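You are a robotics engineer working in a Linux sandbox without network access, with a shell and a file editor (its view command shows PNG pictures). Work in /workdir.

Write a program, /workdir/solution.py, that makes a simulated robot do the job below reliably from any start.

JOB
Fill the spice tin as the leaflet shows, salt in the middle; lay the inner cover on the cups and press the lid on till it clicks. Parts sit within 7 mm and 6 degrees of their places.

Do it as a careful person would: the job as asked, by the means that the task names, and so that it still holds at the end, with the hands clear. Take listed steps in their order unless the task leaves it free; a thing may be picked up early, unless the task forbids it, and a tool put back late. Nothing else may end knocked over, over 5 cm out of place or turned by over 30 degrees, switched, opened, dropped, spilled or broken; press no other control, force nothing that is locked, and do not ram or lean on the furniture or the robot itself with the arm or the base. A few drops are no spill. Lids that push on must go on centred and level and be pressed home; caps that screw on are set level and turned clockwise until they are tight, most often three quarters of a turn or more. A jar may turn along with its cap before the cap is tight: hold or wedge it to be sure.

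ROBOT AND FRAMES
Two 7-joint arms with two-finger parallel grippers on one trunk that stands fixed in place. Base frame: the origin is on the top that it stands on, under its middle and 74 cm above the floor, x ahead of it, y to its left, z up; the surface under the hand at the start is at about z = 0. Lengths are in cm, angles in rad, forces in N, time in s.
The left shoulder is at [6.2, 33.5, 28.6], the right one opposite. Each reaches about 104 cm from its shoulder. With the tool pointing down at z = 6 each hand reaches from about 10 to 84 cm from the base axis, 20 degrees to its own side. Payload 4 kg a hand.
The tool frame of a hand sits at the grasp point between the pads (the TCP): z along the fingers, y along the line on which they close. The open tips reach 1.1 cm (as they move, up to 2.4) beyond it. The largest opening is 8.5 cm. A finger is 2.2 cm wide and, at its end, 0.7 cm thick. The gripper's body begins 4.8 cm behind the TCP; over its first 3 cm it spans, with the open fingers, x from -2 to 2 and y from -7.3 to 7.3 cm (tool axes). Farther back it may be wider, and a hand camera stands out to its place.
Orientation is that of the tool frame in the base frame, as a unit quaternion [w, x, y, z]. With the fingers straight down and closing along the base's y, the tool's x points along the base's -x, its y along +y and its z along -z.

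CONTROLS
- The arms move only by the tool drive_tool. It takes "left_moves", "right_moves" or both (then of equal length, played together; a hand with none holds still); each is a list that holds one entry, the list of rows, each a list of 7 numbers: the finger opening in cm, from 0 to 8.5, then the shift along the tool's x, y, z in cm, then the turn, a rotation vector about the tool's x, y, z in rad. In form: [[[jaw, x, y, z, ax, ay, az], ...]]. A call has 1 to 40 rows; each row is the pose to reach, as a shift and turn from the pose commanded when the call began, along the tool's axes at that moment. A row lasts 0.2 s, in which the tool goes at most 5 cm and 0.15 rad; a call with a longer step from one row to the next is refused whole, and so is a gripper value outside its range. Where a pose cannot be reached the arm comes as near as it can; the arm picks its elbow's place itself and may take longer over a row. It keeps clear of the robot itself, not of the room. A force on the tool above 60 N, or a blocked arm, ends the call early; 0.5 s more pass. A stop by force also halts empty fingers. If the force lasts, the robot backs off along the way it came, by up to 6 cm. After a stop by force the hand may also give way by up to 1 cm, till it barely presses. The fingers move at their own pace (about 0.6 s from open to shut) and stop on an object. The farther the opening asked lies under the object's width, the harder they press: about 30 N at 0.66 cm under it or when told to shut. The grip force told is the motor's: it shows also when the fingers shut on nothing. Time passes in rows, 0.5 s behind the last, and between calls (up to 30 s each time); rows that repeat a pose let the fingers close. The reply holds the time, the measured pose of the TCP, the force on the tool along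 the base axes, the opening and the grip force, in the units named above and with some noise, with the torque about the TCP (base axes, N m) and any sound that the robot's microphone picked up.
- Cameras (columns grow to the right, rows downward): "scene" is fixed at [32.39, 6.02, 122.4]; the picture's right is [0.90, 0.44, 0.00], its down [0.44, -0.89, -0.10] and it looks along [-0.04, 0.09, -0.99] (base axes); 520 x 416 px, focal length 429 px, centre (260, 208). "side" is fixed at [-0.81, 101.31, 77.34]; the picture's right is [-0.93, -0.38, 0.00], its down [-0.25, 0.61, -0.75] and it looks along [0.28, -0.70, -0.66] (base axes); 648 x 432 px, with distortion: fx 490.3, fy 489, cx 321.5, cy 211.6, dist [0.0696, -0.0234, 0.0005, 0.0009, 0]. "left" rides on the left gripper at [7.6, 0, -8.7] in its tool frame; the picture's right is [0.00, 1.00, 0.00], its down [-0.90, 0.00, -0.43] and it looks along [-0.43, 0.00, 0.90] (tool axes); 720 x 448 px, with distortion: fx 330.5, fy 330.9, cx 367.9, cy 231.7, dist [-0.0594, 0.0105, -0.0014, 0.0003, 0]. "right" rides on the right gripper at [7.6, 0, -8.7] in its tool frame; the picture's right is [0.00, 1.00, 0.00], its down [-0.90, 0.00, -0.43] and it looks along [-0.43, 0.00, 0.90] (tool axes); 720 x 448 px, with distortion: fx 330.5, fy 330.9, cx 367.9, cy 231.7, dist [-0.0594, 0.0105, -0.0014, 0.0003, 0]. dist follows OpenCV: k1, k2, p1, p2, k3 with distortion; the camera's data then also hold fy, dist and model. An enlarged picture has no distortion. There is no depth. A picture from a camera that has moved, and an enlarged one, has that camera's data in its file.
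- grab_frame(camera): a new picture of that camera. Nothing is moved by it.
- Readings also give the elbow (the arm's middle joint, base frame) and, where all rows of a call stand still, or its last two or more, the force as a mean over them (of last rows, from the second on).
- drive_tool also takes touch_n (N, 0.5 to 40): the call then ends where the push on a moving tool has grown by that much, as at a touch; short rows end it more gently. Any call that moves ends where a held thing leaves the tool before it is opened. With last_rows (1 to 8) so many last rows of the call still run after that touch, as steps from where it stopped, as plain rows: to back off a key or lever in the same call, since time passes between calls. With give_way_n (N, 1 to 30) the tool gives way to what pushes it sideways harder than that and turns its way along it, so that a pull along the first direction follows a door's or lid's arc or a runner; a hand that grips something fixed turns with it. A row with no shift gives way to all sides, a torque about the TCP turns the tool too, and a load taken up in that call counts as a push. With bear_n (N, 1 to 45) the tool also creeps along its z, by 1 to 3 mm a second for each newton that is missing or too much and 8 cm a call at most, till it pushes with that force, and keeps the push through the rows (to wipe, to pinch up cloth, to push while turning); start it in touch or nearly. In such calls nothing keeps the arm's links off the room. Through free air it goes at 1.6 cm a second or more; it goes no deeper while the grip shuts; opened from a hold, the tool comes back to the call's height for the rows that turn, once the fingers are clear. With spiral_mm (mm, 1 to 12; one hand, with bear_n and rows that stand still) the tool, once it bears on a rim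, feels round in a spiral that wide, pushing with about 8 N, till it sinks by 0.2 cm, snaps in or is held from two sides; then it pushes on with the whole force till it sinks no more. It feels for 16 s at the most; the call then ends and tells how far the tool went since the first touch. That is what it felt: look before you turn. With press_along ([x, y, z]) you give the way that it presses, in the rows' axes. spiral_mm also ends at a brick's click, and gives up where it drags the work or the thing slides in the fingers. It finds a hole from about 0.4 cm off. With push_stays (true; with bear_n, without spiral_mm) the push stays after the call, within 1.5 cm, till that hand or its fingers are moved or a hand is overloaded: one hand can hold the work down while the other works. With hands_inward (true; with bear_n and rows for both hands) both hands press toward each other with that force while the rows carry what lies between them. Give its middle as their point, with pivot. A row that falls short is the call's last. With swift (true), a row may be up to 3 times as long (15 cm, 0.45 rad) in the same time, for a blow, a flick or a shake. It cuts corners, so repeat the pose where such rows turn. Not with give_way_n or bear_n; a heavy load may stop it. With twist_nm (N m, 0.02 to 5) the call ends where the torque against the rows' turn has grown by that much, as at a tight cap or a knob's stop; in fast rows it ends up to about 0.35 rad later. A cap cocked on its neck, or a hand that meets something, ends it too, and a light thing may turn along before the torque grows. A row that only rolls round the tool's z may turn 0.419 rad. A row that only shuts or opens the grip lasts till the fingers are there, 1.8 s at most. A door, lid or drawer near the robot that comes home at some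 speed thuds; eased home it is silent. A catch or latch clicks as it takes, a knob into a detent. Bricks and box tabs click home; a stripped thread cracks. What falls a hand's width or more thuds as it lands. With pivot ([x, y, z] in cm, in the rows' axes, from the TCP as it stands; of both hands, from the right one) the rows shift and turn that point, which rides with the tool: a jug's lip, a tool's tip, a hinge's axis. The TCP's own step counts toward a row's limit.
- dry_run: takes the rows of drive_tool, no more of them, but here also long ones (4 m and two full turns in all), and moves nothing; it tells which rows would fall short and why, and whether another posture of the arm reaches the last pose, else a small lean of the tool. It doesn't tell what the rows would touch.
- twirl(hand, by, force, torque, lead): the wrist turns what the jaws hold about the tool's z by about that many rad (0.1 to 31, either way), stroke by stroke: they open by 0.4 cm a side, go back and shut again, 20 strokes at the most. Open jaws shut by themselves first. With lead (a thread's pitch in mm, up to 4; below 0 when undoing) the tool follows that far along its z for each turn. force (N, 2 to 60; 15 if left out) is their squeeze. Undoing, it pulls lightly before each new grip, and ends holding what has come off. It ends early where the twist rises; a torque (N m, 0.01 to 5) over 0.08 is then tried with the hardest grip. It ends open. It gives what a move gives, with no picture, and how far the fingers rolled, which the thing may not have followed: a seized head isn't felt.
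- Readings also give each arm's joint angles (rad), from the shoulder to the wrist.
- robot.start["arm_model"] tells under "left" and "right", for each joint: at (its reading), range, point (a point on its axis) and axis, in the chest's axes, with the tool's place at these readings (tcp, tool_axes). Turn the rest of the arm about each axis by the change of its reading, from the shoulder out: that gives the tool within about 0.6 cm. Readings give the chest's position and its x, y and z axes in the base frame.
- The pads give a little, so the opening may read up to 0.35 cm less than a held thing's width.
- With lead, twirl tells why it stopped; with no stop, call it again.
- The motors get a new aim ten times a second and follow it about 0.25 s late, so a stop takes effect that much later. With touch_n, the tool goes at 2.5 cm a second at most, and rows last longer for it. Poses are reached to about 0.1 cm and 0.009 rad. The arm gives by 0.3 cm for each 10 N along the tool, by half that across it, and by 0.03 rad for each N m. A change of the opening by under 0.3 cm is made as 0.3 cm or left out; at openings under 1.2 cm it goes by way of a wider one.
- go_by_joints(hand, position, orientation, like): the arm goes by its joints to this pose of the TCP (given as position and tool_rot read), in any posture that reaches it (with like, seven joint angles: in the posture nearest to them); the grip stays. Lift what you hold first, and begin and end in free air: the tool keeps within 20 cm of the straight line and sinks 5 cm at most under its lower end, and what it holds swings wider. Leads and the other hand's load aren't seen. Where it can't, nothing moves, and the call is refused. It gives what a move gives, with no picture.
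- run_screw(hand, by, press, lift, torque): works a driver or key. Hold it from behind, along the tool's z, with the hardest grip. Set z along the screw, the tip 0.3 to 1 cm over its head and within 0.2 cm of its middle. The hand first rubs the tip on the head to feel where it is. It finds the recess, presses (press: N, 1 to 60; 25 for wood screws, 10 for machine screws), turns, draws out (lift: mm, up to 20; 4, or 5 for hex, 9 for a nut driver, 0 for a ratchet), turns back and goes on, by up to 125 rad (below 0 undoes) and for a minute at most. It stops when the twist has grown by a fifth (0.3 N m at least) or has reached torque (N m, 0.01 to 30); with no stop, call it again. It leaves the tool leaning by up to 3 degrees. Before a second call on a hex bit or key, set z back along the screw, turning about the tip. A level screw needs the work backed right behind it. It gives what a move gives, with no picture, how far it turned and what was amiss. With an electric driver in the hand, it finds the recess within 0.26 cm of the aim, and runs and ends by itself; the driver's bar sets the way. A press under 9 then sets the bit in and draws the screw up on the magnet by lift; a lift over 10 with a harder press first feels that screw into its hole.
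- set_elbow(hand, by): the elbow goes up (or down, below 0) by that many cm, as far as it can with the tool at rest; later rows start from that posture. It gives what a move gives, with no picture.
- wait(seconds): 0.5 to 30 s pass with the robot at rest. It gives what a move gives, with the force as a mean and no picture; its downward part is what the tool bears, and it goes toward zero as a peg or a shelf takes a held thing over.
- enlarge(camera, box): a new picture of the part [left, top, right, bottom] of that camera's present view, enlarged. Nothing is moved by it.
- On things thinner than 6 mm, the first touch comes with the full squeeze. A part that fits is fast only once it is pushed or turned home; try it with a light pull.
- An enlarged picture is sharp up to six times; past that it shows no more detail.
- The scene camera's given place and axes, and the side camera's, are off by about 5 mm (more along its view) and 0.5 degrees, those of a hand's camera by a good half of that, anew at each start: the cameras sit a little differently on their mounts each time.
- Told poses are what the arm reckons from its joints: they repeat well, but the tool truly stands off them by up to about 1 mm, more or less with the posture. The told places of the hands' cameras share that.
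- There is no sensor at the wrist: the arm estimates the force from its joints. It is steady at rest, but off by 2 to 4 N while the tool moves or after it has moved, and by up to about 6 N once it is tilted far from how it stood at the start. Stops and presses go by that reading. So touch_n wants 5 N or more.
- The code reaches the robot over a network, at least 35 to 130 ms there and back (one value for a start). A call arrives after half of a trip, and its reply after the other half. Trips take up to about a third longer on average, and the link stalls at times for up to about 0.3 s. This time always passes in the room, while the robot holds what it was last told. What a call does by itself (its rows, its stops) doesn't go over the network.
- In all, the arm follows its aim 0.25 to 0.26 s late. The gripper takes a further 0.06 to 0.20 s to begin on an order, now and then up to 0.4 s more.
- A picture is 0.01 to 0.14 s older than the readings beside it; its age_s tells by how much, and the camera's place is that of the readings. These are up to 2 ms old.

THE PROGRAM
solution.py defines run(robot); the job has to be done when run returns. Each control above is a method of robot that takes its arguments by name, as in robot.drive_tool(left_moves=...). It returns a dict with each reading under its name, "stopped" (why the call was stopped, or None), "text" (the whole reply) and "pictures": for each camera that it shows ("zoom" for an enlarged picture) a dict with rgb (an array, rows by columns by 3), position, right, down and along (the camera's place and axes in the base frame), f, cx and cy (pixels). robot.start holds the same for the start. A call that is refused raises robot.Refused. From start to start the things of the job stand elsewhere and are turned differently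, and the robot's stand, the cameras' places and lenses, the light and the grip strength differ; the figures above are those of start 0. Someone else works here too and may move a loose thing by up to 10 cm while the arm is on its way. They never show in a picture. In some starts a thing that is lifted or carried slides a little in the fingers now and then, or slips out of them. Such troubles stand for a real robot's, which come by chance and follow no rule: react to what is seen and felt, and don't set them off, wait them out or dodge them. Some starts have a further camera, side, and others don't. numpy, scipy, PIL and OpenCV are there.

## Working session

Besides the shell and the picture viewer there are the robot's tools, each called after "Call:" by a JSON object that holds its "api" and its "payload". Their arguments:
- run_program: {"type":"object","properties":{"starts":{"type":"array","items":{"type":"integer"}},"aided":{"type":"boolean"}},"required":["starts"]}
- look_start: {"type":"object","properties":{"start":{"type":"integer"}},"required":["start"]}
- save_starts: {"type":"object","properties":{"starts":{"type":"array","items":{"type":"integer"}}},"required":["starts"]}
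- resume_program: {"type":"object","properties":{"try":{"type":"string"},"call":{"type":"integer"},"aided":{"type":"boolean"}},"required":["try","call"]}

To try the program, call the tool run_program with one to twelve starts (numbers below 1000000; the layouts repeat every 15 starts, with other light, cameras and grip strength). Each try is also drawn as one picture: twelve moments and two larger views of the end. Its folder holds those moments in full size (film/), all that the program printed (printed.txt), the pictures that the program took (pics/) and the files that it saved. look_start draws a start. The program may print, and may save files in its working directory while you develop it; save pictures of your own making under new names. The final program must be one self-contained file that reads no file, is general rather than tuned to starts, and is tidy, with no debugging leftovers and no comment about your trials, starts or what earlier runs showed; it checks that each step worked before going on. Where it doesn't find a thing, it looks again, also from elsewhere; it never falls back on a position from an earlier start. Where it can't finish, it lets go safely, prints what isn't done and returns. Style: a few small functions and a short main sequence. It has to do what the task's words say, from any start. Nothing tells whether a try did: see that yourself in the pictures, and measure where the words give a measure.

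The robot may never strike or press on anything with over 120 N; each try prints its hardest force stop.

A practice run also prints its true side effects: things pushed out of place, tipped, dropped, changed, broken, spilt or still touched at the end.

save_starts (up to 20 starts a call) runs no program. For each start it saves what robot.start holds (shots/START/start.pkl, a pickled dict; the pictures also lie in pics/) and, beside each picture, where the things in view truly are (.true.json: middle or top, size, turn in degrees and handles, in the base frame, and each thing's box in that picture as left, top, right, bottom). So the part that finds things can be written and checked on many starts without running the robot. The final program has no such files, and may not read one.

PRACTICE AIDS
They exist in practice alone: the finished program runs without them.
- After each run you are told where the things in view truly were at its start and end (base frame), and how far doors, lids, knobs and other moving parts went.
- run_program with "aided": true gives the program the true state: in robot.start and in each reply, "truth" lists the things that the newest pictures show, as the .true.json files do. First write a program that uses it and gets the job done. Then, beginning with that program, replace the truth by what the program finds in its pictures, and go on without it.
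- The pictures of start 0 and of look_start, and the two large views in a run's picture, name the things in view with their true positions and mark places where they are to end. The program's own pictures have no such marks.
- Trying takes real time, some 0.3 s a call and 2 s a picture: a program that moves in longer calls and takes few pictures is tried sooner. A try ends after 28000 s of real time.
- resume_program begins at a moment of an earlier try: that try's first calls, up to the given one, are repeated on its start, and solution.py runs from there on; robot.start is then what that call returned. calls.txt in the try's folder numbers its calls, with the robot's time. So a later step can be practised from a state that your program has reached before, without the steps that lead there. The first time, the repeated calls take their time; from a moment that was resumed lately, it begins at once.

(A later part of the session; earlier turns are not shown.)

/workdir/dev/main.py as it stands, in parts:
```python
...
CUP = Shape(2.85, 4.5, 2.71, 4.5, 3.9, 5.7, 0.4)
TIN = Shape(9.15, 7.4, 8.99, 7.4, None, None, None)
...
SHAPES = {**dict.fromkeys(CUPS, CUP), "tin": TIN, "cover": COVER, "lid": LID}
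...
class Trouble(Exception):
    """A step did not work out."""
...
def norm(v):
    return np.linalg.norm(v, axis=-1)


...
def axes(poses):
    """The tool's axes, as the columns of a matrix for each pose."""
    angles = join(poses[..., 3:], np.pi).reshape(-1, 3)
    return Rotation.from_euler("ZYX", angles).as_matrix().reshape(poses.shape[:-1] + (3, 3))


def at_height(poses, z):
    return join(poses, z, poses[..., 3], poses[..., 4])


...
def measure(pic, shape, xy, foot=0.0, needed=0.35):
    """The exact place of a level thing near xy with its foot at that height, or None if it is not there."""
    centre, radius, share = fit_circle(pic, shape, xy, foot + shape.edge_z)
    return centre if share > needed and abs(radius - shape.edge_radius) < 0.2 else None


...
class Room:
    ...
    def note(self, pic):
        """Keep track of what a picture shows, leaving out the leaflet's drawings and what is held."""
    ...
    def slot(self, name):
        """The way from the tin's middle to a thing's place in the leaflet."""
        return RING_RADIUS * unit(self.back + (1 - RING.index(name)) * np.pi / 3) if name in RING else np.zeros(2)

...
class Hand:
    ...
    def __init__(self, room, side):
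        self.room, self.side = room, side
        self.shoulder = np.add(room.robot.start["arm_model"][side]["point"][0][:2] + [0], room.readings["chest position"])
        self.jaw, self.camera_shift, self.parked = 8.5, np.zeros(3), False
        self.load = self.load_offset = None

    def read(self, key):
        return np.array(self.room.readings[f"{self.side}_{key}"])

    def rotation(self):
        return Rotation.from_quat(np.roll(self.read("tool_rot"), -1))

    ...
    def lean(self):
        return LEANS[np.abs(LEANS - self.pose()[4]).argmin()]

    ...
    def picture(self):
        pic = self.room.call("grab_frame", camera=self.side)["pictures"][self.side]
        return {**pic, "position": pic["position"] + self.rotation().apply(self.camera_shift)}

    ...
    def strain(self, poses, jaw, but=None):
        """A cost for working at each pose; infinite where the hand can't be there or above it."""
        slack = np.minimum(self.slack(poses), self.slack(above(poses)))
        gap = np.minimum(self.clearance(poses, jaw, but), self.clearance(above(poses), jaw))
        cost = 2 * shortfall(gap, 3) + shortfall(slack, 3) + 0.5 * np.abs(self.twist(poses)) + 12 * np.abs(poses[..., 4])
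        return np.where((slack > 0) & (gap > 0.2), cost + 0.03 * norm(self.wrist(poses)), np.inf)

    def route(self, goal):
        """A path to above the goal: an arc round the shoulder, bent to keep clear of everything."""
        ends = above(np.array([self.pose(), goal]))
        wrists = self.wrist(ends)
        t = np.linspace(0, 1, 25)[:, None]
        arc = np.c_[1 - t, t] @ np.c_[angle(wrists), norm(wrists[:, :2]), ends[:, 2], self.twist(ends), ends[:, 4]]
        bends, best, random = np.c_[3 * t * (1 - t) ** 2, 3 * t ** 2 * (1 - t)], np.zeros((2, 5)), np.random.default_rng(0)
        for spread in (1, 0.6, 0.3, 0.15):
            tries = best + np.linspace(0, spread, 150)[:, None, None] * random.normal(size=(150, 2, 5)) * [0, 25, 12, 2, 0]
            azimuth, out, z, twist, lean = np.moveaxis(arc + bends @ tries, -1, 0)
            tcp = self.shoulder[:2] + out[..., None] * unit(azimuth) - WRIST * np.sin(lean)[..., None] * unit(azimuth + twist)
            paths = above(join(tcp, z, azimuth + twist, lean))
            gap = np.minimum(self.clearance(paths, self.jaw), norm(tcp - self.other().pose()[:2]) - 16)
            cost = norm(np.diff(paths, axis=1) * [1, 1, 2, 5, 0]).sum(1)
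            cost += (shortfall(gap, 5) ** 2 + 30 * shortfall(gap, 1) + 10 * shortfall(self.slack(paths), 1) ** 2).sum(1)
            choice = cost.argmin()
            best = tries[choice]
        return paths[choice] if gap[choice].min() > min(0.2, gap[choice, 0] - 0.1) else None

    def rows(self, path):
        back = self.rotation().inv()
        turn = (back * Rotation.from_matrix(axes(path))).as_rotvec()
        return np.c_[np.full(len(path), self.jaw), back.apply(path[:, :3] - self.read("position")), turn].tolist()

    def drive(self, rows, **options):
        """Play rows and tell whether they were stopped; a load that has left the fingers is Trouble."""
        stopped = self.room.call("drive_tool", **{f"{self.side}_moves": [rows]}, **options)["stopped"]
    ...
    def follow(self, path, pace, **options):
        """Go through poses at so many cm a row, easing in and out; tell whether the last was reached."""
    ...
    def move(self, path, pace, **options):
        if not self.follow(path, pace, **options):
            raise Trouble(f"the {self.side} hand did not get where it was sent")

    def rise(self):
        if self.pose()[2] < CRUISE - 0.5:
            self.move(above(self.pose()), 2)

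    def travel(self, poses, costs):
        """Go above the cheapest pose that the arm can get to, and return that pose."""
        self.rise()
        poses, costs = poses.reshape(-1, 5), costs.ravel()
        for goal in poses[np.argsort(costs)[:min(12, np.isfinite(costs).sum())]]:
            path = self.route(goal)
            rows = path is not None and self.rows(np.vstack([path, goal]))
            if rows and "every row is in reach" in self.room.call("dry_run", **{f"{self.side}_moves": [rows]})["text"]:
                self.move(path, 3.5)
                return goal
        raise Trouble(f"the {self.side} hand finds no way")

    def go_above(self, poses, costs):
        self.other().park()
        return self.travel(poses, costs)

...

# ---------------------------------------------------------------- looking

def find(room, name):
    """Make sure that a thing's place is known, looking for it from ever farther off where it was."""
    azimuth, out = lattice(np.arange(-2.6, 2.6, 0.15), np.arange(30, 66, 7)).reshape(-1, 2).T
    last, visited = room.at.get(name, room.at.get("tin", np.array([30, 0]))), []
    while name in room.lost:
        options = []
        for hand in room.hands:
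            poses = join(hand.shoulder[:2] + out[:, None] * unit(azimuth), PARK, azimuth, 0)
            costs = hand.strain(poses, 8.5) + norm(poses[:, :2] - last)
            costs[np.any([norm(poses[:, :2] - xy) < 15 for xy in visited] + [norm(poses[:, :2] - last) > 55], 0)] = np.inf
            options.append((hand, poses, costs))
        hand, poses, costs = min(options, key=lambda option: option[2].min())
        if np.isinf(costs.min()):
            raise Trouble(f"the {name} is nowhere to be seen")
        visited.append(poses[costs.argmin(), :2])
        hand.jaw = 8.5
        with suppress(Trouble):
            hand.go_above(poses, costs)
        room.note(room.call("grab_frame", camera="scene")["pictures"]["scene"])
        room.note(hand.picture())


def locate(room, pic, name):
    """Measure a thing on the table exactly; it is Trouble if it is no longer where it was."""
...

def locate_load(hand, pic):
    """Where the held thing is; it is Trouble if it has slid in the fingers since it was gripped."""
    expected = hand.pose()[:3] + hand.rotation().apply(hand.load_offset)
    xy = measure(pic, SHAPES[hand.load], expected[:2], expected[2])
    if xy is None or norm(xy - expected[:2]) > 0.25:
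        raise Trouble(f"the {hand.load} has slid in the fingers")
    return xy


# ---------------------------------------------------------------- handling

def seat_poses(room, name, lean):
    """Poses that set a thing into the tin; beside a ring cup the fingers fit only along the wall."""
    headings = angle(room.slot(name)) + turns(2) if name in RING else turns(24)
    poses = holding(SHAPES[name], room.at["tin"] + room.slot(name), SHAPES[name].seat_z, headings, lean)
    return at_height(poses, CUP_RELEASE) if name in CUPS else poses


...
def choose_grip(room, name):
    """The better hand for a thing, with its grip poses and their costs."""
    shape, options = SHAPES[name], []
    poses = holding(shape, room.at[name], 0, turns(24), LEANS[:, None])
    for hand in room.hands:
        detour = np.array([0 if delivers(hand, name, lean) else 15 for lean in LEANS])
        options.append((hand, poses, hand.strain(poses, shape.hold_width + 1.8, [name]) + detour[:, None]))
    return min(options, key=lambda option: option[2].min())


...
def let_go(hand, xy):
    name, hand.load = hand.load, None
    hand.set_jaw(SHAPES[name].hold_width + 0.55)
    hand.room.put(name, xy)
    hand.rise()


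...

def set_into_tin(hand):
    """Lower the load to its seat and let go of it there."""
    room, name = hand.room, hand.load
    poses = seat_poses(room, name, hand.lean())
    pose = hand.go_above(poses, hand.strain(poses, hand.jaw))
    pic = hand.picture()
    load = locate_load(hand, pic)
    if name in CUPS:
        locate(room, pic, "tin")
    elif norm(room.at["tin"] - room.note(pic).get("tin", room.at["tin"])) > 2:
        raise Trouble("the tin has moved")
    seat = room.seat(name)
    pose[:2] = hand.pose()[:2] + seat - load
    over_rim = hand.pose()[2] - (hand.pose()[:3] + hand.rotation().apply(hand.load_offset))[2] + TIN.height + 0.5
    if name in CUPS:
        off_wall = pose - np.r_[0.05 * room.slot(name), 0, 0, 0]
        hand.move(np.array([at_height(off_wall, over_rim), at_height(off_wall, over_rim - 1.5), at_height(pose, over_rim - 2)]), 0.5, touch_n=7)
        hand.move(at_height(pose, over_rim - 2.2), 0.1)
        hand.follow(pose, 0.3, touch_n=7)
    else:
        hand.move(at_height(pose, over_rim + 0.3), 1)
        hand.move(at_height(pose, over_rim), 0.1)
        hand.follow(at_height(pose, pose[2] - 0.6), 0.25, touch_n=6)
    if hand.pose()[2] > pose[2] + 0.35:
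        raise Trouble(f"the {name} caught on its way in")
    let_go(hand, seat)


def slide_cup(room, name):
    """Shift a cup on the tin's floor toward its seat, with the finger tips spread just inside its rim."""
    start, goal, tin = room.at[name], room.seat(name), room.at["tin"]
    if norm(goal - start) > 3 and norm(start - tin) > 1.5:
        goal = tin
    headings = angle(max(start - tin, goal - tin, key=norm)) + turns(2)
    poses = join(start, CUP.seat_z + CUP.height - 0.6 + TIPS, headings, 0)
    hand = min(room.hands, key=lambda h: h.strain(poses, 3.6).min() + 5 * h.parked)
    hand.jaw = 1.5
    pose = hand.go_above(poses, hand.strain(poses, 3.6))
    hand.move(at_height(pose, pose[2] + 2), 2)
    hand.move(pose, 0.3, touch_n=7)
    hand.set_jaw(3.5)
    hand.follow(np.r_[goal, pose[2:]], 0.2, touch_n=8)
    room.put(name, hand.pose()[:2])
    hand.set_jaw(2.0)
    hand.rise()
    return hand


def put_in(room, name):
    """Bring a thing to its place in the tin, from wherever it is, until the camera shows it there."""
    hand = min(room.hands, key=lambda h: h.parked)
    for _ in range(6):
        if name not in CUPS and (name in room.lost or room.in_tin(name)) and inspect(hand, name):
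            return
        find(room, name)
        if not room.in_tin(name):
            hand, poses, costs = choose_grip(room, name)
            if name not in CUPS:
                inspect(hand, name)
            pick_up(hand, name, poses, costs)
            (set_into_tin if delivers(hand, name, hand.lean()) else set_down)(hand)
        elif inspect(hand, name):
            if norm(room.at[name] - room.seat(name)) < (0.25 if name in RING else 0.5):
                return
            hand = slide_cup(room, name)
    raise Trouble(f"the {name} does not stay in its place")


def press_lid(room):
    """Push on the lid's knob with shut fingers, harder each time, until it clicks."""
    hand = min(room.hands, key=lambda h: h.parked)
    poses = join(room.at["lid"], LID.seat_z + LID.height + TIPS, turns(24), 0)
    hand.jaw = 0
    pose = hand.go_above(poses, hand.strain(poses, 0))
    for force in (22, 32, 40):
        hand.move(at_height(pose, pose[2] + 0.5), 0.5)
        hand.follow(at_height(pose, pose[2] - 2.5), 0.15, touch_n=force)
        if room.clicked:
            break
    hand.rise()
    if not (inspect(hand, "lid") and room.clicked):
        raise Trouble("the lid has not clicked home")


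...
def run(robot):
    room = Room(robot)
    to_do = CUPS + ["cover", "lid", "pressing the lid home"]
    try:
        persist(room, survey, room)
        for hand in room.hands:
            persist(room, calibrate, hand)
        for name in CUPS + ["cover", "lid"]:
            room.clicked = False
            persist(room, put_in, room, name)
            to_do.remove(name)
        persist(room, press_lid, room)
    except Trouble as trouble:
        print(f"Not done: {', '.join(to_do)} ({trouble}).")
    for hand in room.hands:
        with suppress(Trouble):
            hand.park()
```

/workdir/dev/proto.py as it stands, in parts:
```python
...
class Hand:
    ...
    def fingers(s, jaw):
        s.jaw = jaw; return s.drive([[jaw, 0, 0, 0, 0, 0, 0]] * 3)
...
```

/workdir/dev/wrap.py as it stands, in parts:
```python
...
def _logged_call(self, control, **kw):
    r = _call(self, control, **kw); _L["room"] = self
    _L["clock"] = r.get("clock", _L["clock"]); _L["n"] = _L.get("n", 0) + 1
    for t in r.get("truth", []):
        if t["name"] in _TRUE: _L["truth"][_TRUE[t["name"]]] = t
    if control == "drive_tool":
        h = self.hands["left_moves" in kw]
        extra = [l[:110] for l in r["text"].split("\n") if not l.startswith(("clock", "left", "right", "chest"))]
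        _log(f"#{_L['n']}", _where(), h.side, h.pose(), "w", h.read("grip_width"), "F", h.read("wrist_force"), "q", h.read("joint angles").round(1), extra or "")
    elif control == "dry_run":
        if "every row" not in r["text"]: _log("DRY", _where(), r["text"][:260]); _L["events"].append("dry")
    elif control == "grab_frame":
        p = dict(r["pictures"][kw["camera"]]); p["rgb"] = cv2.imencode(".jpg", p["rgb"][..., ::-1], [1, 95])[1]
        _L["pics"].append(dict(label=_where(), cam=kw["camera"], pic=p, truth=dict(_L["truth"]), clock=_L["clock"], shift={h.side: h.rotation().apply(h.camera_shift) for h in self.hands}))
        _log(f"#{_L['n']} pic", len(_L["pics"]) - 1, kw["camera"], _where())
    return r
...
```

View /workdir/dev/m1.png

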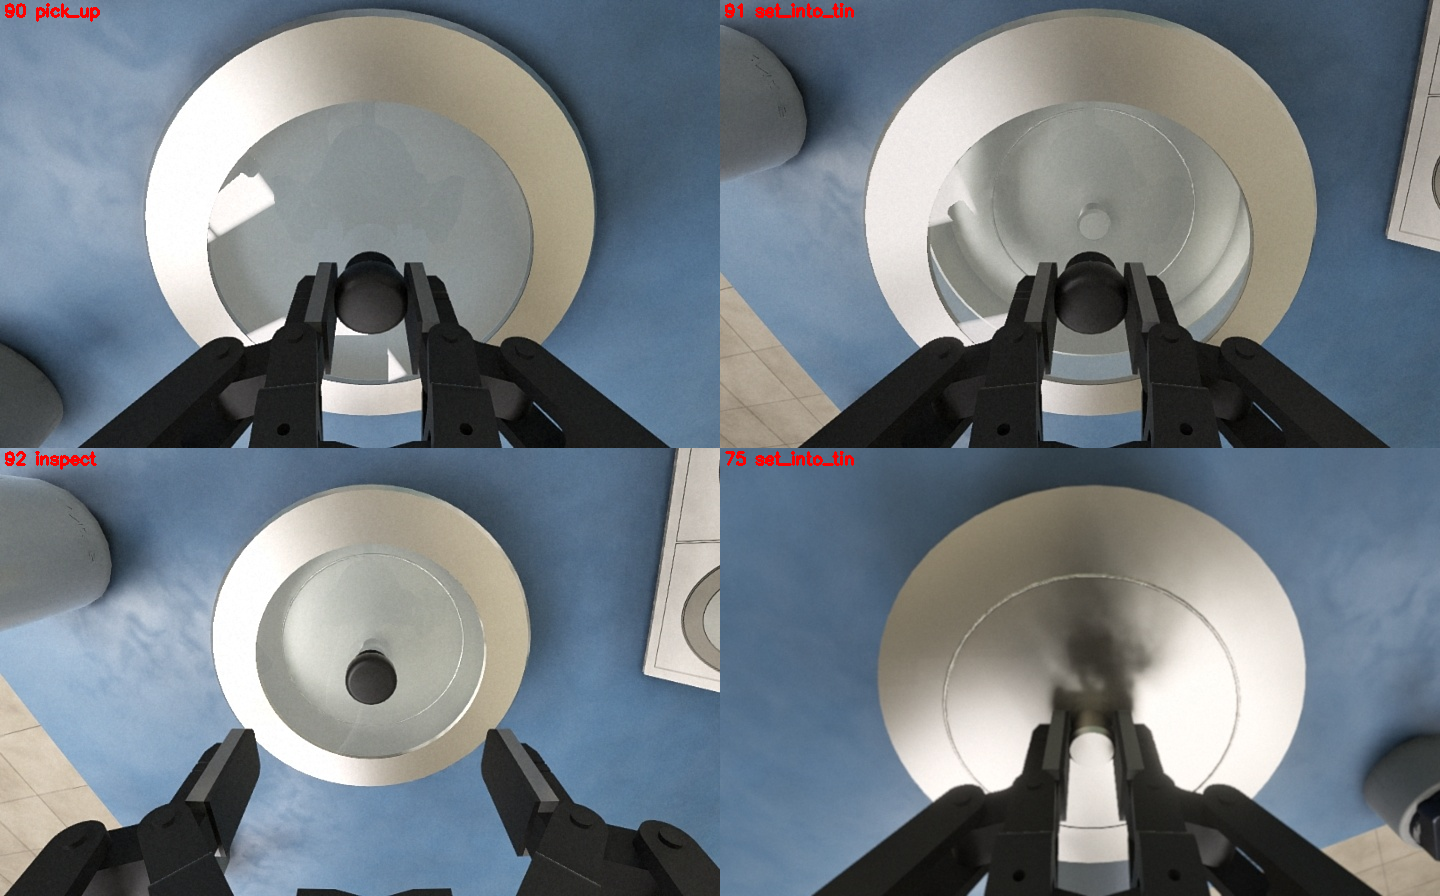

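```bash
cd /workdir/dev; cp main.py main_v1.py; python3 - <<'EOF'
s=open('main.py').read()
def rep(a,b,n=1):
    global s
    assert s.count(a)==n,(a,s.count(a))
    s=s.replace(a,b)
rep("""        turn = (back * Rotation.from_matrix(axes(path))).as_rotvec()
""","""        turn = (back * Rotation.from_matrix(axes(path))).as_rotvec()
        for previous, this in zip(turn, turn[1:]):
            if norm(this - previous) > np.pi:  # past half a circle, keep turning the same way round
                this *= 1 - 2 * np.pi / norm(this)
""")
rep("""        self.jaw, self.camera_shift, self.parked = 8.5, np.zeros(3), False
""","""        self.jaw, self.camera_shift, self.parked, self.setbacks = 8.5, np.zeros(3), False, 0
""")
rep("""np.zeros((2, 5)), np.random.default_rng(0)""","""np.zeros((2, 5)), np.random.default_rng()""")
rep("""        if not self.follow(path, pace, **options):
            raise Trouble(f"the {self.side} hand did not get where it was sent")
""","""        if not self.follow(path, pace, **options):
            self.setbacks += 1
            raise Trouble(f"the {self.side} hand did not get where it was sent")

    def feel_down(self, pose, pace, enough):
        \"\"\"Sink toward a pose until a touch; tell whether that was low enough. An early touch is tried again.\"\"\"
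        for _ in range(2):
            self.follow(pose, pace, touch_n=6)
            if self.pose()[2] < enough:
                return True
        return False
""")
rep("""                return goal
        raise Trouble(f"the {self.side} hand finds no way")""","""                return goal
        self.setbacks += 1
        raise Trouble(f"the {self.side} hand finds no way")""")
rep("""        hand, poses, costs = min(options, key=lambda option: option[2].min())
        if np.isinf""","""        hand, poses, costs = cheapest(options)
        if np.isinf""")
rep("""    return min(options, key=lambda option: option[2].min())
""","""    return cheapest(options)
""")
rep("""# ---------------------------------------------------------------- looking
""","""def cheapest(options):
    \"\"\"The best of several (hand, poses, costs); a hand that has been held up counts for less.\"\"\"
    return min(options, key=lambda option: option[2].min() + 10 * option[0].setbacks)


def hand_at_work(room):
    return min(room.hands, key=lambda hand: hand.parked + 2 * hand.setbacks)


# ---------------------------------------------------------------- looking
""")
rep("""    hand = min(room.hands, key=lambda h: h.parked)
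""","""    hand = hand_at_work(room)
""",2)
rep("""    hand = min(room.hands, key=lambda h: h.strain(poses, 3.6).min() + 5 * h.parked)
    hand.jaw = 1.5
    pose = hand.go_above(poses, hand.strain(poses, 3.6))
    hand.move(at_height(pose, pose[2] + 2), 2)
    hand.move(pose, 0.3, touch_n=7)
""","""    hand, poses, costs = cheapest([(hand, poses, hand.strain(poses, 3.6) + 5 * hand.parked) for hand in room.hands])
    hand.jaw = 1.5
    pose = hand.go_above(poses, costs)
    hand.move(at_height(pose, pose[2] + 2), 2)
    if not hand.feel_down(pose, 0.3, pose[2] + 0.3):
        raise Trouble(f"the fingers do not get into the {name}")
""")
# set_into_tin
a=s.index("def set_into_tin"); b=s.index("def slide_cup")
s=s[:a]+'''def set_into_tin(hand):
    """Lower the load to its seat and let go of it there."""
    room, name, shape = hand.room, hand.load, SHAPES[hand.load]
    poses = seat_poses(room, name, hand.lean())
    pose = hand.go_above(poses, hand.strain(poses, hand.jaw))
    pic = hand.picture()
    offset = check_load(hand, pic)
    if shape is CUP:
        locate(room, pic, "tin")
    elif norm(room.at["tin"] - room.note(pic).get("tin", room.at["tin"])) > 2:
        raise Trouble("the tin has moved")
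    seat = room.seat(name)
    pose[:2] = seat - offset[:2]
    rim, seated = TIN.height - offset[2], shape.seat_z - offset[2]
    if shape is CUP:
        off_wall = pose - np.r_[0.05 * room.slot(name), 0, 0, 0]
        path = np.array([at_height(off_wall, rim + 0.5), at_height(off_wall, rim - 1), at_height(pose, rim - 1.5)])
        arrived = hand.feel_down(path, 0.5, rim - 1.2) and hand.feel_down(pose, 0.3, pose[2] + 0.35)
    else:
        hand.move(at_height(pose, rim + 0.8), 1)
        hand.move(at_height(pose, rim + 0.5), 0.1)
        arrived = (hand.feel_down(at_height(pose, seated + 0.4), 0.25, seated + 0.6)
                   and hand.feel_down(at_height(pose, seated - 0.5), 0.08, seated + 0.12))
    if not arrived:
        raise Trouble(f"the {name} caught on its way in")
    let_go(hand, seat)


'''+s[b:]
a=s.index("def locate_load"); b=s.index("# ---------------------------------------------------------------- handling")
s=s[:a]+'''def check_load(hand, pic):
    """The way from the TCP to the held thing's foot; it is Trouble if that has slid in the fingers."""
    offset = hand.rotation().apply(hand.load_offset)
    expected = hand.pose()[:3] + offset
    xy = measure(pic, SHAPES[hand.load], expected[:2], expected[2])
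    if xy is None or norm(xy - expected[:2]) > 0.25:
        raise Trouble(f"the {hand.load} has slid in the fingers")
    return offset


'''+s[b:]
rep("""    for force in (22, 32, 40):
        hand.move(at_height(pose, pose[2] + 0.5), 0.5)
        hand.follow(at_height(pose, pose[2] - 2.5), 0.15, touch_n=force)
        if room.clicked:
            break
""","""    hand.move(at_height(pose, pose[2] + 1), 0.5)
    if not hand.feel_down(at_height(pose, pose[2] - 0.5), 0.08, pose[2] + 0.3):
        raise Trouble("the lid does not sit level")
    for force in (25, 35, 45):
        hand.drive([[hand.jaw, 0, 0, 0, 0, 0, 0]] * 10, bear_n=force)
        if room.clicked:
            break
""")
rep("""            room.clicked = False
""","""            room.clicked = False
            for hand in room.hands:
                hand.setbacks = 0
""")
open('main.py','w').write(s)
w=open('wrap.py').read()
w=w.replace('''"w", h.read("grip_width")''','''"w", h.read("grip_width"), "gf", h.read("finger_force")''')
w=w.replace('''"heard"''','''"heard"''')
open('wrap.py','w').write(w)
EOF
cat main.py wrap.py > ../solution.py; python3 -c "import ast;ast.parse(open('../solution.py').read())"
```

```text
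(no output)
```

Call:
{"api": "run_program", "payload": {"starts": [0,1,2,3,4,5], "aided": true}}

```text
start 0: the program ran to its end; ended at 510 s after 297 calls; force stops 0; side effects: none; picture: runs/016_start0/film.png
truly, at the start (base frame, cm): spice tin middle [27.7, 20.7, 3.7], turned -94.0 degrees; salt cup middle [18.2, 43.4, 2.3], turned -93.0 degrees; turmeric cup middle [22.4, 4.3, 2.3], turned -98.0 degrees; chilli cup middle [32.8, 36.4, 2.3], turned -85.0 degrees; coriander cup middle [36.1, 3.3, 2.3], turned -89.0 degrees; mustard seed cup middle [41.1, 41.5, 2.3], turned -110.0 degrees; fennel cup middle [23.8, 35.3, 2.3], turned -83.0 degrees; cumin cup middle [17.5, -4.3, 2.3], turned -95.0 degrees; inner cover middle [33.6, 62.0, 1.0], turned -77.0 degrees; window lid middle [34.3, -23.3, 1.9], turned -109.0 degrees; leaflet middle [60.8, 31.1, 13.3], turned -93.0 degrees
truly, at the end (base frame, cm): spice tin middle [27.7, 20.7, 3.7], turned -94.0 degrees; salt cup middle [27.8, 20.8, 2.7], turned -155.0 degrees; turmeric cup middle [30.7, 15.5, 2.7], turned -85.0 degrees; chilli cup middle [33.7, 20.7, 2.7], turned -116.0 degrees; coriander cup middle [30.8, 25.8, 2.7], turned 16.0 degrees; mustard seed cup middle [24.7, 25.9, 2.7], turned -94.0 degrees; fennel cup middle [21.7, 20.9, 2.7], turned 169.0 degrees; cumin cup middle [24.6, 15.6, 2.7], turned -95.0 degrees; inner cover middle [27.8, 20.8, 5.9], turned -152.0 degrees; window lid middle [27.7, 20.8, 8.3], turned -45.0 degrees
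events: ['432s the lid is not in the fingers', '481s the right hand did not get where it was sent'] dry 0

start 1: the program ran to its end; ended at 477 s after 265 calls; force stops 0; side effects: none; picture: runs/016_start1/film.png
truly, at the start (base frame, cm): spice tin middle [31.0, 19.9, 3.7], turned -88.0 degrees; salt cup middle [14.2, 41.8, 2.3], turned -112.0 degrees; turmeric cup middle [14.4, 17.3, 2.3], turned -120.0 degrees; chilli cup middle [30.4, 35.2, 2.3], turned -101.0 degrees; coriander cup middle [25.8, 4.4, 2.3], turned -103.0 degrees; mustard seed cup middle [33.9, 44.9, 2.3], turned -110.0 degrees; fennel cup middle [16.9, 27.1, 2.3], turned -92.0 degrees; cumin cup middle [13.5, 1.5, 2.3], turned -81.0 degrees; inner cover middle [34.6, 61.5, 1.0], turned -83.0 degrees; window lid middle [20.1, -18.1, 1.9], turned -88.0 degrees; leaflet middle [56.5, 13.4, 13.3], turned -101.0 degrees
truly, at the end (base frame, cm): spice tin middle [31.1, 19.5, 3.7], turned -88.0 degrees; salt cup middle [31.1, 19.4, 2.7], turned 174.0 degrees; turmeric cup middle [34.1, 14.3, 2.7], turned -47.0 degrees; chilli cup middle [37.2, 19.4, 2.7], turned -175.0 degrees; coriander cup middle [34.1, 24.7, 2.7], turned 31.0 degrees; mustard seed cup middle [28.3, 24.6, 2.7], turned 176.0 degrees; fennel cup middle [25.2, 19.5, 2.7], turned -93.0 degrees; cumin cup middle [28.2, 14.2, 2.7], turned -154.0 degrees; inner cover middle [31.3, 19.4, 5.9], turned -143.0 degrees; window lid middle [31.2, 19.5, 8.3], turned -43.0 degrees
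events: ['367s the cover caught on its way in'] dry 0

start 2: the program ran to its end; ended at 244 s after 107 calls; force stops 0; side effects: none; picture: runs/016_start2/film.png
truly, at the start (base frame, cm): spice tin middle [30.9, 19.6, 3.7], turned -97.0 degrees; salt cup middle [14.9, 45.2, 2.3], turned -92.0 degrees; turmeric cup middle [12.8, 11.3, 2.3], turned -114.0 degrees; chilli cup middle [34.4, 35.1, 2.3], turned -100.0 degrees; coriander cup middle [38.5, 3.1, 2.3], turned -101.0 degrees; mustard seed cup middle [39.2, 46.1, 2.3], turned -106.0 degrees; fennel cup middle [25.1, 36.0, 2.3], turned -70.0 degrees; cumin cup middle [16.5, -0.7, 2.3], turned -99.0 degrees; inner cover middle [20.9, 60.0, 1.0], turned -98.0 degrees; window lid middle [40.5, -19.8, 1.9], turned -98.0 degrees; leaflet middle [57.4, 31.7, 13.3], turned -97.0 degrees
truly, at the end (base frame, cm): spice tin middle [30.9, 19.6, 3.7], turned -97.0 degrees; salt cup middle [14.9, 45.2, 2.3], turned -92.0 degrees; turmeric cup middle [12.8, 11.3, 2.3], turned -114.0 degrees; chilli cup middle [34.4, 35.1, 2.3], turned -100.0 degrees; coriander cup middle [38.5, 3.1, 2.3], turned -101.0 degrees; mustard seed cup middle [39.2, 46.1, 2.3], turned -106.0 degrees; fennel cup middle [25.1, 36.0, 2.3], turned -70.0 degrees; cumin cup middle [16.5, -0.7, 2.3], turned -99.0 degrees; inner cover middle [20.9, 60.0, 1.0], turned -98.0 degrees; window lid middle [40.5, -19.8, 1.9], turned -98.0 degrees
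Not done: coriander, chilli, turmeric, cumin, fennel, mustard, salt, cover, lid, pressing the lid home (the tin is not where it was).
events: ['30s the tin is not where it was', '58s the tin is not where it was', '86s the tin is not where it was', '115s the tin is not where it was', '153s the tin is not where it was', '179s the tin is not where it was', '207s the tin is not where it was', '236s the tin is not where it was'] dry 0

start 3: the program ran to its end; ended at 165 s after 80 calls; force stops 0; side effects: none; picture: runs/016_start3/film.png
truly, at the start (base frame, cm): spice tin middle [31.1, 19.9, 3.7], turned -83.0 degrees; salt cup middle [19.6, 42.9, 2.3], turned -85.0 degrees; turmeric cup middle [22.4, 4.2, 2.3], turned -75.0 degrees; chilli cup middle [33.6, 35.4, 2.3], turned -87.0 degrees; coriander cup middle [35.2, 4.5, 2.3], turned -97.0 degrees; mustard seed cup middle [29.0, 44.1, 2.3], turned -106.0 degrees; fennel cup middle [11.7, 23.6, 2.3], turned -92.0 degrees; cumin cup middle [13.1, 7.0, 2.3], turned -99.0 degrees; inner cover middle [28.2, 59.1, 1.0], turned -98.0 degrees; window lid middle [32.2, -19.4, 1.9], turned -96.0 degrees; leaflet middle [57.4, 29.5, 13.3], turned -81.0 degrees
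truly, at the end (base frame, cm): spice tin middle [31.1, 19.9, 3.7], turned -83.0 degrees; salt cup middle [19.6, 42.9, 2.3], turned -85.0 degrees; turmeric cup middle [22.4, 4.2, 2.3], turned -75.0 degrees; chilli cup middle [33.6, 35.4, 2.3], turned -87.0 degrees; coriander cup middle [35.2, 4.5, 2.3], turned -97.0 degrees; mustard seed cup middle [29.0, 44.1, 2.3], turned -106.0 degrees; fennel cup middle [11.7, 23.6, 2.3], turned -92.0 degrees; cumin cup middle [13.1, 7.0, 2.3], turned -99.0 degrees; inner cover middle [28.2, 59.1, 1.0], turned -98.0 degrees; window lid middle [32.2, -19.4, 1.9], turned -96.0 degrees
Not done: coriander, chilli, turmeric, cumin, fennel, mustard, salt, cover, lid, pressing the lid home (the tin is not where it was).
events: ['29s the tin is not where it was', '40s the tin is not where it was', '68s the tin is not where it was', '79s the tin is not where it was', '107s the tin is not where it was', '118s the tin is not where it was', '146s the tin is not where it was', '158s the tin is not where it was'] dry 0

start 4: the program ran to its end; ended at 654 s after 358 calls; force stops 0; side effects: none; picture: runs/016_start4/film.png
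truly, at the start (base frame, cm): spice tin middle [31.3, 19.4, 3.7], turned -89.0 degrees; salt cup middle [13.5, 44.2, 2.3], turned -61.0 degrees; turmeric cup middle [14.3, 7.3, 2.3], turned -110.0 degrees; chilli cup middle [34.4, 34.1, 2.3], turned -99.0 degrees; coriander cup middle [33.7, 3.1, 2.3], turned -87.0 degrees; mustard seed cup middle [34.7, 44.3, 2.3], turned -104.0 degrees; fennel cup middle [25.7, 39.5, 2.3], turned -89.0 degrees; cumin cup middle [21.1, -2.8, 2.3], turned -61.0 degrees; inner cover middle [22.6, 59.9, 1.0], turned -79.0 degrees; window lid middle [37.6, -13.5, 1.9], turned -91.0 degrees; leaflet middle [55.3, 24.1, 13.3], turned -82.0 degrees
truly, at the end (base frame, cm): spice tin middle [31.9, 19.7, 3.7], turned -89.0 degrees; salt cup middle [31.8, 19.9, 2.7], turned -153.0 degrees; turmeric cup middle [35.0, 14.8, 2.7], turned -66.0 degrees; chilli cup middle [37.9, 19.9, 2.7], turned -23.0 degrees; coriander cup middle [34.7, 25.0, 2.7], turned -85.0 degrees; mustard seed cup middle [28.8, 24.9, 2.7], turned -179.0 degrees; fennel cup middle [25.9, 19.6, 2.7], turned 93.0 degrees; cumin cup middle [29.0, 14.4, 2.7], turned -62.0 degrees; inner cover middle [32.0, 19.8, 5.9], turned -140.0 degrees; window lid middle [31.9, 19.8, 8.2], turned -60.0 degrees
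events: ['78s the coriander has moved', 'slide coriander 0.60', 'slide coriander 0.42', '459s the cover caught on its way in', '509s the cover caught on its way in', '624s the right hand did not get where it was sent'] dry 0

start 5: the program ran to its end; ended at 74 s after 48 calls; force stops 0; side effects: none; picture: runs/016_start5/film.png
truly, at the start (base frame, cm): spice tin middle [23.7, 12.6, 3.7], turned -137.0 degrees; salt cup middle [18.2, 35.0, 2.3], turned -118.0 degrees; turmeric cup middle [2.3, 15.8, 2.3], turned -112.0 degrees; chilli cup middle [36.0, 21.0, 2.3], turned -130.0 degrees; coriander cup middle [9.6, 5.7, 2.3], turned -157.0 degrees; mustard seed cup middle [41.1, 27.8, 2.3], turned -149.0 degrees; fennel cup middle [27.6, 29.2, 2.3], turned -133.0 degrees; cumin cup middle [-7.1, 9.3, 2.3], turned -126.0 degrees; inner cover middle [52.2, 41.8, 1.0], turned -169.0 degrees; window lid middle [-5.4, -19.2, 1.9], turned -140.0 degrees; leaflet middle [46.1, -0.9, 13.3], turned -139.0 degrees
truly, at the end (base frame, cm): spice tin middle [23.7, 12.6, 3.7], turned -137.0 degrees; salt cup middle [18.2, 35.0, 2.3], turned -118.0 degrees; turmeric cup middle [2.3, 15.8, 2.3], turned -112.0 degrees; chilli cup middle [36.0, 21.0, 2.3], turned -130.0 degrees; coriander cup middle [9.6, 5.7, 2.3], turned -157.0 degrees; mustard seed cup middle [41.1, 27.8, 2.3], turned -149.0 degrees; fennel cup middle [27.6, 29.2, 2.3], turned -133.0 degrees; cumin cup middle [-7.1, 9.3, 2.3], turned -126.0 degrees; inner cover middle [52.2, 41.8, 1.0], turned -169.0 degrees; window lid middle [-5.4, -19.2, 1.9], turned -140.0 degrees
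Not done: coriander, chilli, turmeric, cumin, fennel, mustard, salt, cover, lid, pressing the lid home (the right hand finds no way).
events: ['50s the right hand did not get where it was sent', '50s the right hand finds no way', '50s the right hand finds no way', '50s the right hand finds no way', '50s the right hand finds no way', '50s the right hand finds no way', '50s the right hand finds no way', '50s the right hand finds no way', '50s the right hand finds no way'] dry 32
```

```bash
cd /workdir/runs; for s in 0 1 4; do echo == $s; grep -E "set_into_tin|press_lid|TROUBLE" 016_start$s/log.txt | grep -v "pic \|FIT" | tail -16 | sed -E 's/ q \[[^]]*\]//' | cut -c1-190; done; for s in 2 3; do grep FIT 016_start$s/log.txt | head -3; done; sed -n 1,30p 016_start5/log.txt | grep -v FIT | cut -c1-330
```

```text
== 0
 465.5 #272 let_go<set_into_tin right [27.69 20.68 10.72  1.31 -0.  ] w 3.35 gf 0.1 F [-1.7 -2.  -0.8] ['heard: snap']
 467.1 #273 let_go<set_into_tin right [27.64 20.72 14.52  1.31 -0.  ] w 3.35 gf 0.1 F [-0.8 -1.6 -3.5] 
 471.1 #278 press_lid right [27.66 20.82 14.47  1.31  0.  ] w 0.0 gf 22.2 F [-0.5 -0.7 -1. ] 
 472.6 #279 press_lid right [27.7  20.89 13.51  1.3   0.  ] w 0.0 gf 22.5 F [-0.2 -0.7 -0.5] 
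 476.9 #280 press_lid right [27.67 20.9  12.55  1.31 -0.  ] w 0.0 gf 19.9 F [-1.1  0.3  1.1] ['stopped in row 18 (right hand): the force on the tool changed by as much as was asked; the comm
 479.5 #281 press_lid right [27.68 20.93 12.53  1.31 -0.  ] w 0.0 gf 19.3 F [-4.7 -8.6 25.9] 
 480.8 #282 press_lid right [27.67 20.91 12.96  1.31  0.  ] w 0.0 gf 22.3 F [-1.3 -0.3 -0.1] 
 480.8 TROUBLE press_lid the right hand did not get where it was sent
 487.1 #285 park<press_lid right [ 33.94 -33.    19.93   0.    -0.  ] w 0.0 gf 21.8 F [-1.1 -0.9 -1.3] 
 491.9 #287 press_lid left [27.6  20.76 14.43 -0.53  0.  ] w 0.0 gf 24.3 F [0.9 2.4 0.4] 
 493.4 #288 press_lid left [27.66 20.97 13.5  -0.52 -0.  ] w 0.0 gf 24.0 F [ 0.5 -0.2  0.4] 
 497.5 #289 press_lid left [27.74 20.96 12.53 -0.52  0.  ] w 0.0 gf 24.9 F [ 0.8 -0.1  0.3] ['stopped in row 17 (left hand): the force on the tool changed by as much as was asked; the comman
 500.0 #290 press_lid left [27.75 20.96 12.52 -0.52  0.  ] w 0.0 gf 20.0 F [-3.5  2.1 23.8] 
 501.4 #291 press_lid left [27.75 20.87 13.65 -0.52  0.  ] w 0.0 gf 24.2 F [-0.5  0.8 -3.3] 
 502.8 #292 inspect<press_lid left [27.7  20.87 14.53 -0.52  0.  ] w 8.53 gf 0.1 F [-0.2  1.2 -2.8] 
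 504.6 #294 inspect<press_lid left [27.59 20.71 17.   -0.52  0.  ] w 8.53 gf 0.0 F [ 0.3 -0.3 -2.8] 
== 1
 416.6 #225 let_go<set_into_tin left [31.22 19.49  7.7  -0.52  0.  ] w 2.43 gf 0.0 F [1.1 1.9 2.1] 
 418.7 #226 let_go<set_into_tin left [31.23 19.55 14.51 -0.52 -0.  ] w 2.43 gf 0.1 F [-1.3 -0.4  2.3] 
 442.3 #243 set_into_tin left [31.13 19.52 14.67 -0.53 -0.  ] w 2.77 gf 27.3 F [-0.5  0.8 -0.4] 
 444.7 #245 set_into_tin left [31.25 19.44 12.55 -0.53  0.  ] w 2.77 gf 27.4 F [-0.2 -0.4  1.3] 
 446.5 #246 set_into_tin left [31.24 19.45 12.3  -0.52  0.  ] w 2.77 gf 26.9 F [ 0.3 -0.1  0.4] 
 448.7 #247 set_into_tin left [31.23 19.47 11.11 -0.52 -0.  ] w 2.77 gf 26.7 F [ 1.5 -0.3 -0.5] 
 451.6 #248 set_into_tin left [31.23 19.47 10.72 -0.52 -0.  ] w 2.77 gf 27.7 F [1.1 0.9 1.4] ['stopped in row 11 (left hand): the force on the tool changed by as much as was asked; the comma
 453.0 #249 let_go<set_into_tin left [31.23 19.47 10.71 -0.52  0.  ] w 3.34 gf 0.0 F [1.3 0.4 0.7] 
 454.6 #250 let_go<set_into_tin left [31.22 19.48 14.53 -0.52 -0.  ] w 3.34 gf 0.0 F [ 0.5 -1.3 -0.8] 
 459.0 #255 press_lid left [31.12 19.43 14.49 -0.53  0.  ] w 0.0 gf 22.2 F [ 0.7 -0.7  1.3] 
 460.6 #256 press_lid left [31.1  19.43 13.48 -0.53 -0.  ] w 0.0 gf 22.0 F [-0.3 -0.6  0.7] 
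 464.4 #257 press_lid left [31.07 19.42 12.59 -0.53 -0.  ] w 0.0 gf 22.1 F [-1.1  0.2  1.9] ['heard: snap', 'stopped in row 16 (left hand): the force on the tool changed by as much as was as
 467.0 #258 press_lid left [31.08 19.41 12.58 -0.53 -0.  ] w 0.0 gf 18.9 F [-5.4  2.6 25.7] 
 468.4 #259 press_lid left [31.1  19.4  13.61 -0.53 -0.  ] w 0.0 gf 21.8 F [-0.6  0.4  0.1] 
 469.9 #260 inspect<press_lid left [31.08 19.37 14.52 -0.52  0.  ] w 8.51 gf 0.0 F [-0.8 -0.9  0.4] 
 471.7 #262 inspect<press_lid left [31.18 19.52 17.01 -0.52 -0.  ] w 8.51 gf 0.0 F [-0.1  0.8  2.2] 
== 4
 607.8 #333 let_go<set_into_tin right [31.89 19.77 10.78  1.04  0.  ] w 3.35 gf 0.0 F [-0.3  1.2  0.8] 
 609.4 #334 let_go<set_into_tin right [31.92 19.76 14.51  1.04  0.  ] w 3.35 gf 0.1 F [-1.   0.5 -1.4] 
 613.2 #339 press_lid right [31.91 19.88 14.36  1.05  0.  ] w 0.0 gf 22.9 F [1.1 1.3 2.9] 
 614.9 #340 press_lid right [31.89 19.84 13.56  1.05  0.  ] w 0.0 gf 23.7 F [1.4 1.7 1.1] 
 619.6 #341 press_lid right [31.95 19.87 12.52  1.04  0.  ] w 0.0 gf 23.1 F [0.  1.  2.1] ['heard: snap', 'stopped in row 21 (right hand): the force on the tool changed by as much as was ask
 622.2 #342 press_lid right [31.96 19.89 12.5   1.04 -0.  ] w 0.0 gf 23.2 F [-3.6 -7.2 26.4] 
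 623.9 #343 press_lid right [31.9  19.86 12.95  1.04  0.  ] w 0.0 gf 24.0 F [-1.5  1.6  0.3] 
 623.9 TROUBLE press_lid the right hand did not get where it was sent
 630.1 #346 park<press_lid right [ 33.9  -33.1   20.21   0.     0.  ] w 0.0 gf 23.6 F [0.  1.7 2.4] 
 635.1 #348 press_lid left [31.96 19.8  14.51 -0.52  0.  ] w 0.0 gf 26.4 F [0.8 2.  1.2] 
 636.9 #349 press_lid left [31.94 19.94 13.48 -0.52  0.  ] w 0.0 gf 26.4 F [1.8 2.1 1. ] 
 641.1 #350 press_lid left [31.94 19.87 12.56 -0.52 -0.01] w 0.0 gf 26.9 F [-0.8  1.6  1. ] ['stopped in row 18 (left hand): the force on the tool changed by as much as was asked; the comman
 643.7 #351 press_lid left [31.97 19.85 12.54 -0.52 -0.  ] w 0.0 gf 23.1 F [-4.8  3.7 24.5] 
 645.1 #352 press_lid left [31.92 19.86 13.55 -0.52 -0.01] w 0.0 gf 26.2 F [ 0.3  0.5 -0.4] 
 646.5 #353 inspect<press_lid left [31.98 19.88 14.49 -0.52 -0.  ] w 8.53 gf 0.1 F [0.9 2.1 0.2] 
 648.3 #355 inspect<press_lid left [31.91 19.72 17.04 -0.52  0.  ] w 8.53 gf 0.1 F [ 0.2  1.2 -1.1] 
  29.9    FIT calibrate<calibrate tin [30.89 19.46] dr 0.21 q 0.88 moved 0.10 err [-0.01 -0.14]
  57.9    FIT calibrate<calibrate tin [30.89 19.45] dr 0.21 q 0.87 moved 0.15 err [-0.01 -0.15]
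  86.4    FIT calibrate<calibrate tin [30.9  19.47] dr 0.21 q 0.84 moved 0.14 err [ 0.   -0.13]
  28.9    FIT calibrate<calibrate tin [31.28 19.9 ] dr 0.23 q 0.95 moved 0.01 err [0.18 0.  ]
  39.8    FIT calibrate<calibrate tin [31.25 19.91] dr 0.22 q 0.95 moved 0.10 err [0.15 0.01]
  68.0    FIT calibrate<calibrate tin [31.27 19.89] dr 0.23 q 0.96 moved 0.09 err [ 0.17 -0.01]
  14.4 #2 park<survey right [-16.44 -16.33  19.96   2.5   -0.  ] w 8.51 gf 0.2 F [ 0.8  1.8 -1. ] q [ 2.3  0.1 -0.2  2.2  0.   0.9 -0. ] 
  19.5 #4 park<survey left [25.42 63.3  19.94  1.    0.  ] w 8.51 gf 0.1 F [ 0.2 -0.1  1.6] q [-0.5  0.3  0.6  2.  -0.2  1.   0.2] 
  19.5 #5 pic 0 scene survey
  25.9 #7 calibrate<calibrate right [  2.25 -13.99  14.65  -2.22   0.  ] w 8.51 gf 0.2 F [ 0.9 -0.3 -2.5] q [ 1.6  0.  -0.1  2.5  0.   0.6  2.3] 
  29.9 #8 calibrate<calibrate right [24.14 12.39 17.05  2.88  0.  ] w 8.51 gf 0.0 F [0.6 1.2 0.2] q [ 1.5  0.6  0.4  1.6 -0.3  1.1  1.9] 
  29.9 #9 pic 1 right calibrate<calibrate
  34.8 #11 calibrate<calibrate right [23.81 12.51 16.95  1.32 -0.01] w 8.51 gf 0.0 F [2.6 2.1 0. ] q [ 1.7  0.7  0.8  1.6 -0.5  1.1  0.6] 
  38.8 #12 calibrate<calibrate right [23.59 12.66 17.02 -0.27 -0.  ] w 8.51 gf 0.0 F [ 2.8  1.2 -1.2] q [ 1.9  0.8  1.2  1.6 -0.8  1.3 -0.8] 
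  38.8 #13 pic 2 right calibrate<calibrate
  38.8 CAL right [-0.03  0.01 -0.24]
  45.7 #15 park<calibrate<calibrate right [  0.77 -14.55  14.72   0.69   0.  ] w 8.51 gf 0.1 F [ 1.5  1.4 -0.6] q [ 3.1  0.8  2.1  2.5 -0.7  1.2  0.2] 
  49.9 #16 park<calibrate<calibrate right [-11.17 -14.33  14.46   2.49  -0.  ] w 8.51 gf 0.0 F [ 0.8  2.  -0.8] q [ 3.1  1.5  2.4  2.4 -0.9  2.   2. ] 
  49.9 TROUBLE park<calibrate<calibrate the right hand did not get where it was sent
  49.9 DRY park<calibrate<calibrate right hand would fall short: row 3, 4, 5, 6, 7, 8, 9, 10, 11, 12, 13, 14, 15, 16, 17, 18, 19, 20, 21, 22, 23, 24, 25, 26 (row 3: joint 1, 6 at its end (1 is at the shoulder); short by 0.5 cm and 0.0 rad; another posture of the arm reaches the last pose)
  49.9 DRY park<calibrate<calibrate right hand would fall short: row 2, 3, 4, 5, 6, 7, 8, 9, 10, 11, 12, 13, 14, 15, 16, 17, 18, 19, 20, 21, 22, 23, 24, 25, 26 (row 2: joint 1, 6 at its end (1 is at the shoulder); short by 0.3 cm and 0.0 rad; another posture of the arm reaches the last pose)
  49.9 DRY park<calibrate<calibrate right hand would fall short: row 3, 4, 5, 6, 7, 8, 9, 10, 11, 12, 13, 14, 15, 16, 17, 18, 19, 20, 21, 22, 23, 24, 25, 26 (row 3: joint 1, 6 at its end (1 is at the shoulder); short by 0.6 cm and 0.0 rad; another posture of the arm reaches the last pose)
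  49.9 DRY park<calibrate<calibrate right hand would fall short: row 4, 5, 6, 7, 8, 9, 10, 11, 12, 13, 14, 15, 16, 17, 18, 19, 20, 21, 22, 23, 24, 25, 26 (row 4: joint 1, 6 at its end (1 is at the shoulder); short by 0.4 cm and 0.0 rad; another posture of the arm reaches the last pose)
  49.9 TROUBLE park<calibrate<calibrate the right hand finds no way
  49.9 DRY park<calibrate<calibrate right hand would fall short: row 3, 4, 5, 6, 7, 8, 9, 10, 11, 12, 13, 14, 15, 16, 17, 18, 19, 20, 21, 22, 23, 24, 25, 26 (row 3: joint 1, 6 at its end (1 is at the shoulder); short by 0.5 cm and 0.0 rad; another posture of the arm reaches the last pose)
  49.9 DRY park<calibrate<calibrate right hand would fall short: row 2, 3, 4, 5, 6, 7, 8, 9, 10, 11, 12, 13, 14, 15, 16, 17, 18, 19, 20, 21, 22, 23, 24, 25, 26 (row 2: joint 1, 6 at its end (1 is at the shoulder); short by 0.3 cm and 0.0 rad; another posture of the arm reaches the last pose)
  49.9 DRY park<calibrate<calibrate right hand would fall short: row 3, 4, 5, 6, 7, 8, 9, 10, 11, 12, 13, 14, 15, 16, 17, 18, 19, 20, 21, 22, 23, 24, 25, 26 (row 3: joint 1, 6 at its end (1 is at the shoulder); short by 0.6 cm and 0.0 rad; another posture of the arm reaches the last pose)
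  49.9 DRY park<calibrate<calibrate right hand would fall short: row 4, 5, 6, 7, 8, 9, 10, 11, 12, 13, 14, 15, 16, 17, 18, 19, 20, 21, 22, 23, 24, 25, 26 (row 4: joint 1, 6 at its end (1 is at the shoulder); short by 0.4 cm and 0.0 rad; another posture of the arm reaches the last pose)
  49.9 TROUBLE park<calibrate<calibrate the right hand finds no way
  49.9 DRY park<calibrate<calibrate right hand would fall short: row 3, 4, 5, 6, 7, 8, 9, 10, 11, 12, 13, 14, 15, 16, 17, 18, 19, 20, 21, 22, 23, 24, 25, 26 (row 3: joint 1, 6 at its end (1 is at the shoulder); short by 0.5 cm and 0.0 rad; another posture of the arm reaches the last pose)
  49.9 DRY park<calibrate<calibrate right hand would fall short: row 2, 3, 4, 5, 6, 7, 8, 9, 10, 11, 12, 13, 14, 15, 16, 17, 18, 19, 20, 21, 22, 23, 24, 25, 26 (row 2: joint 1, 6 at its end (1 is at the shoulder); short by 0.3 cm and 0.0 rad; another posture of the arm reaches the last pose)
  49.9 DRY park<calibrate<calibrate right hand would fall short: row 3, 4, 5, 6, 7, 8, 9, 10, 11, 12, 13, 14, 15, 16, 17, 18, 19, 20, 21, 22, 23, 24, 25, 26 (row 3: joint 1, 6 at its end (1 is at the shoulder); short by 0.6 cm and 0.0 rad; another posture of the arm reaches the last pose)
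```

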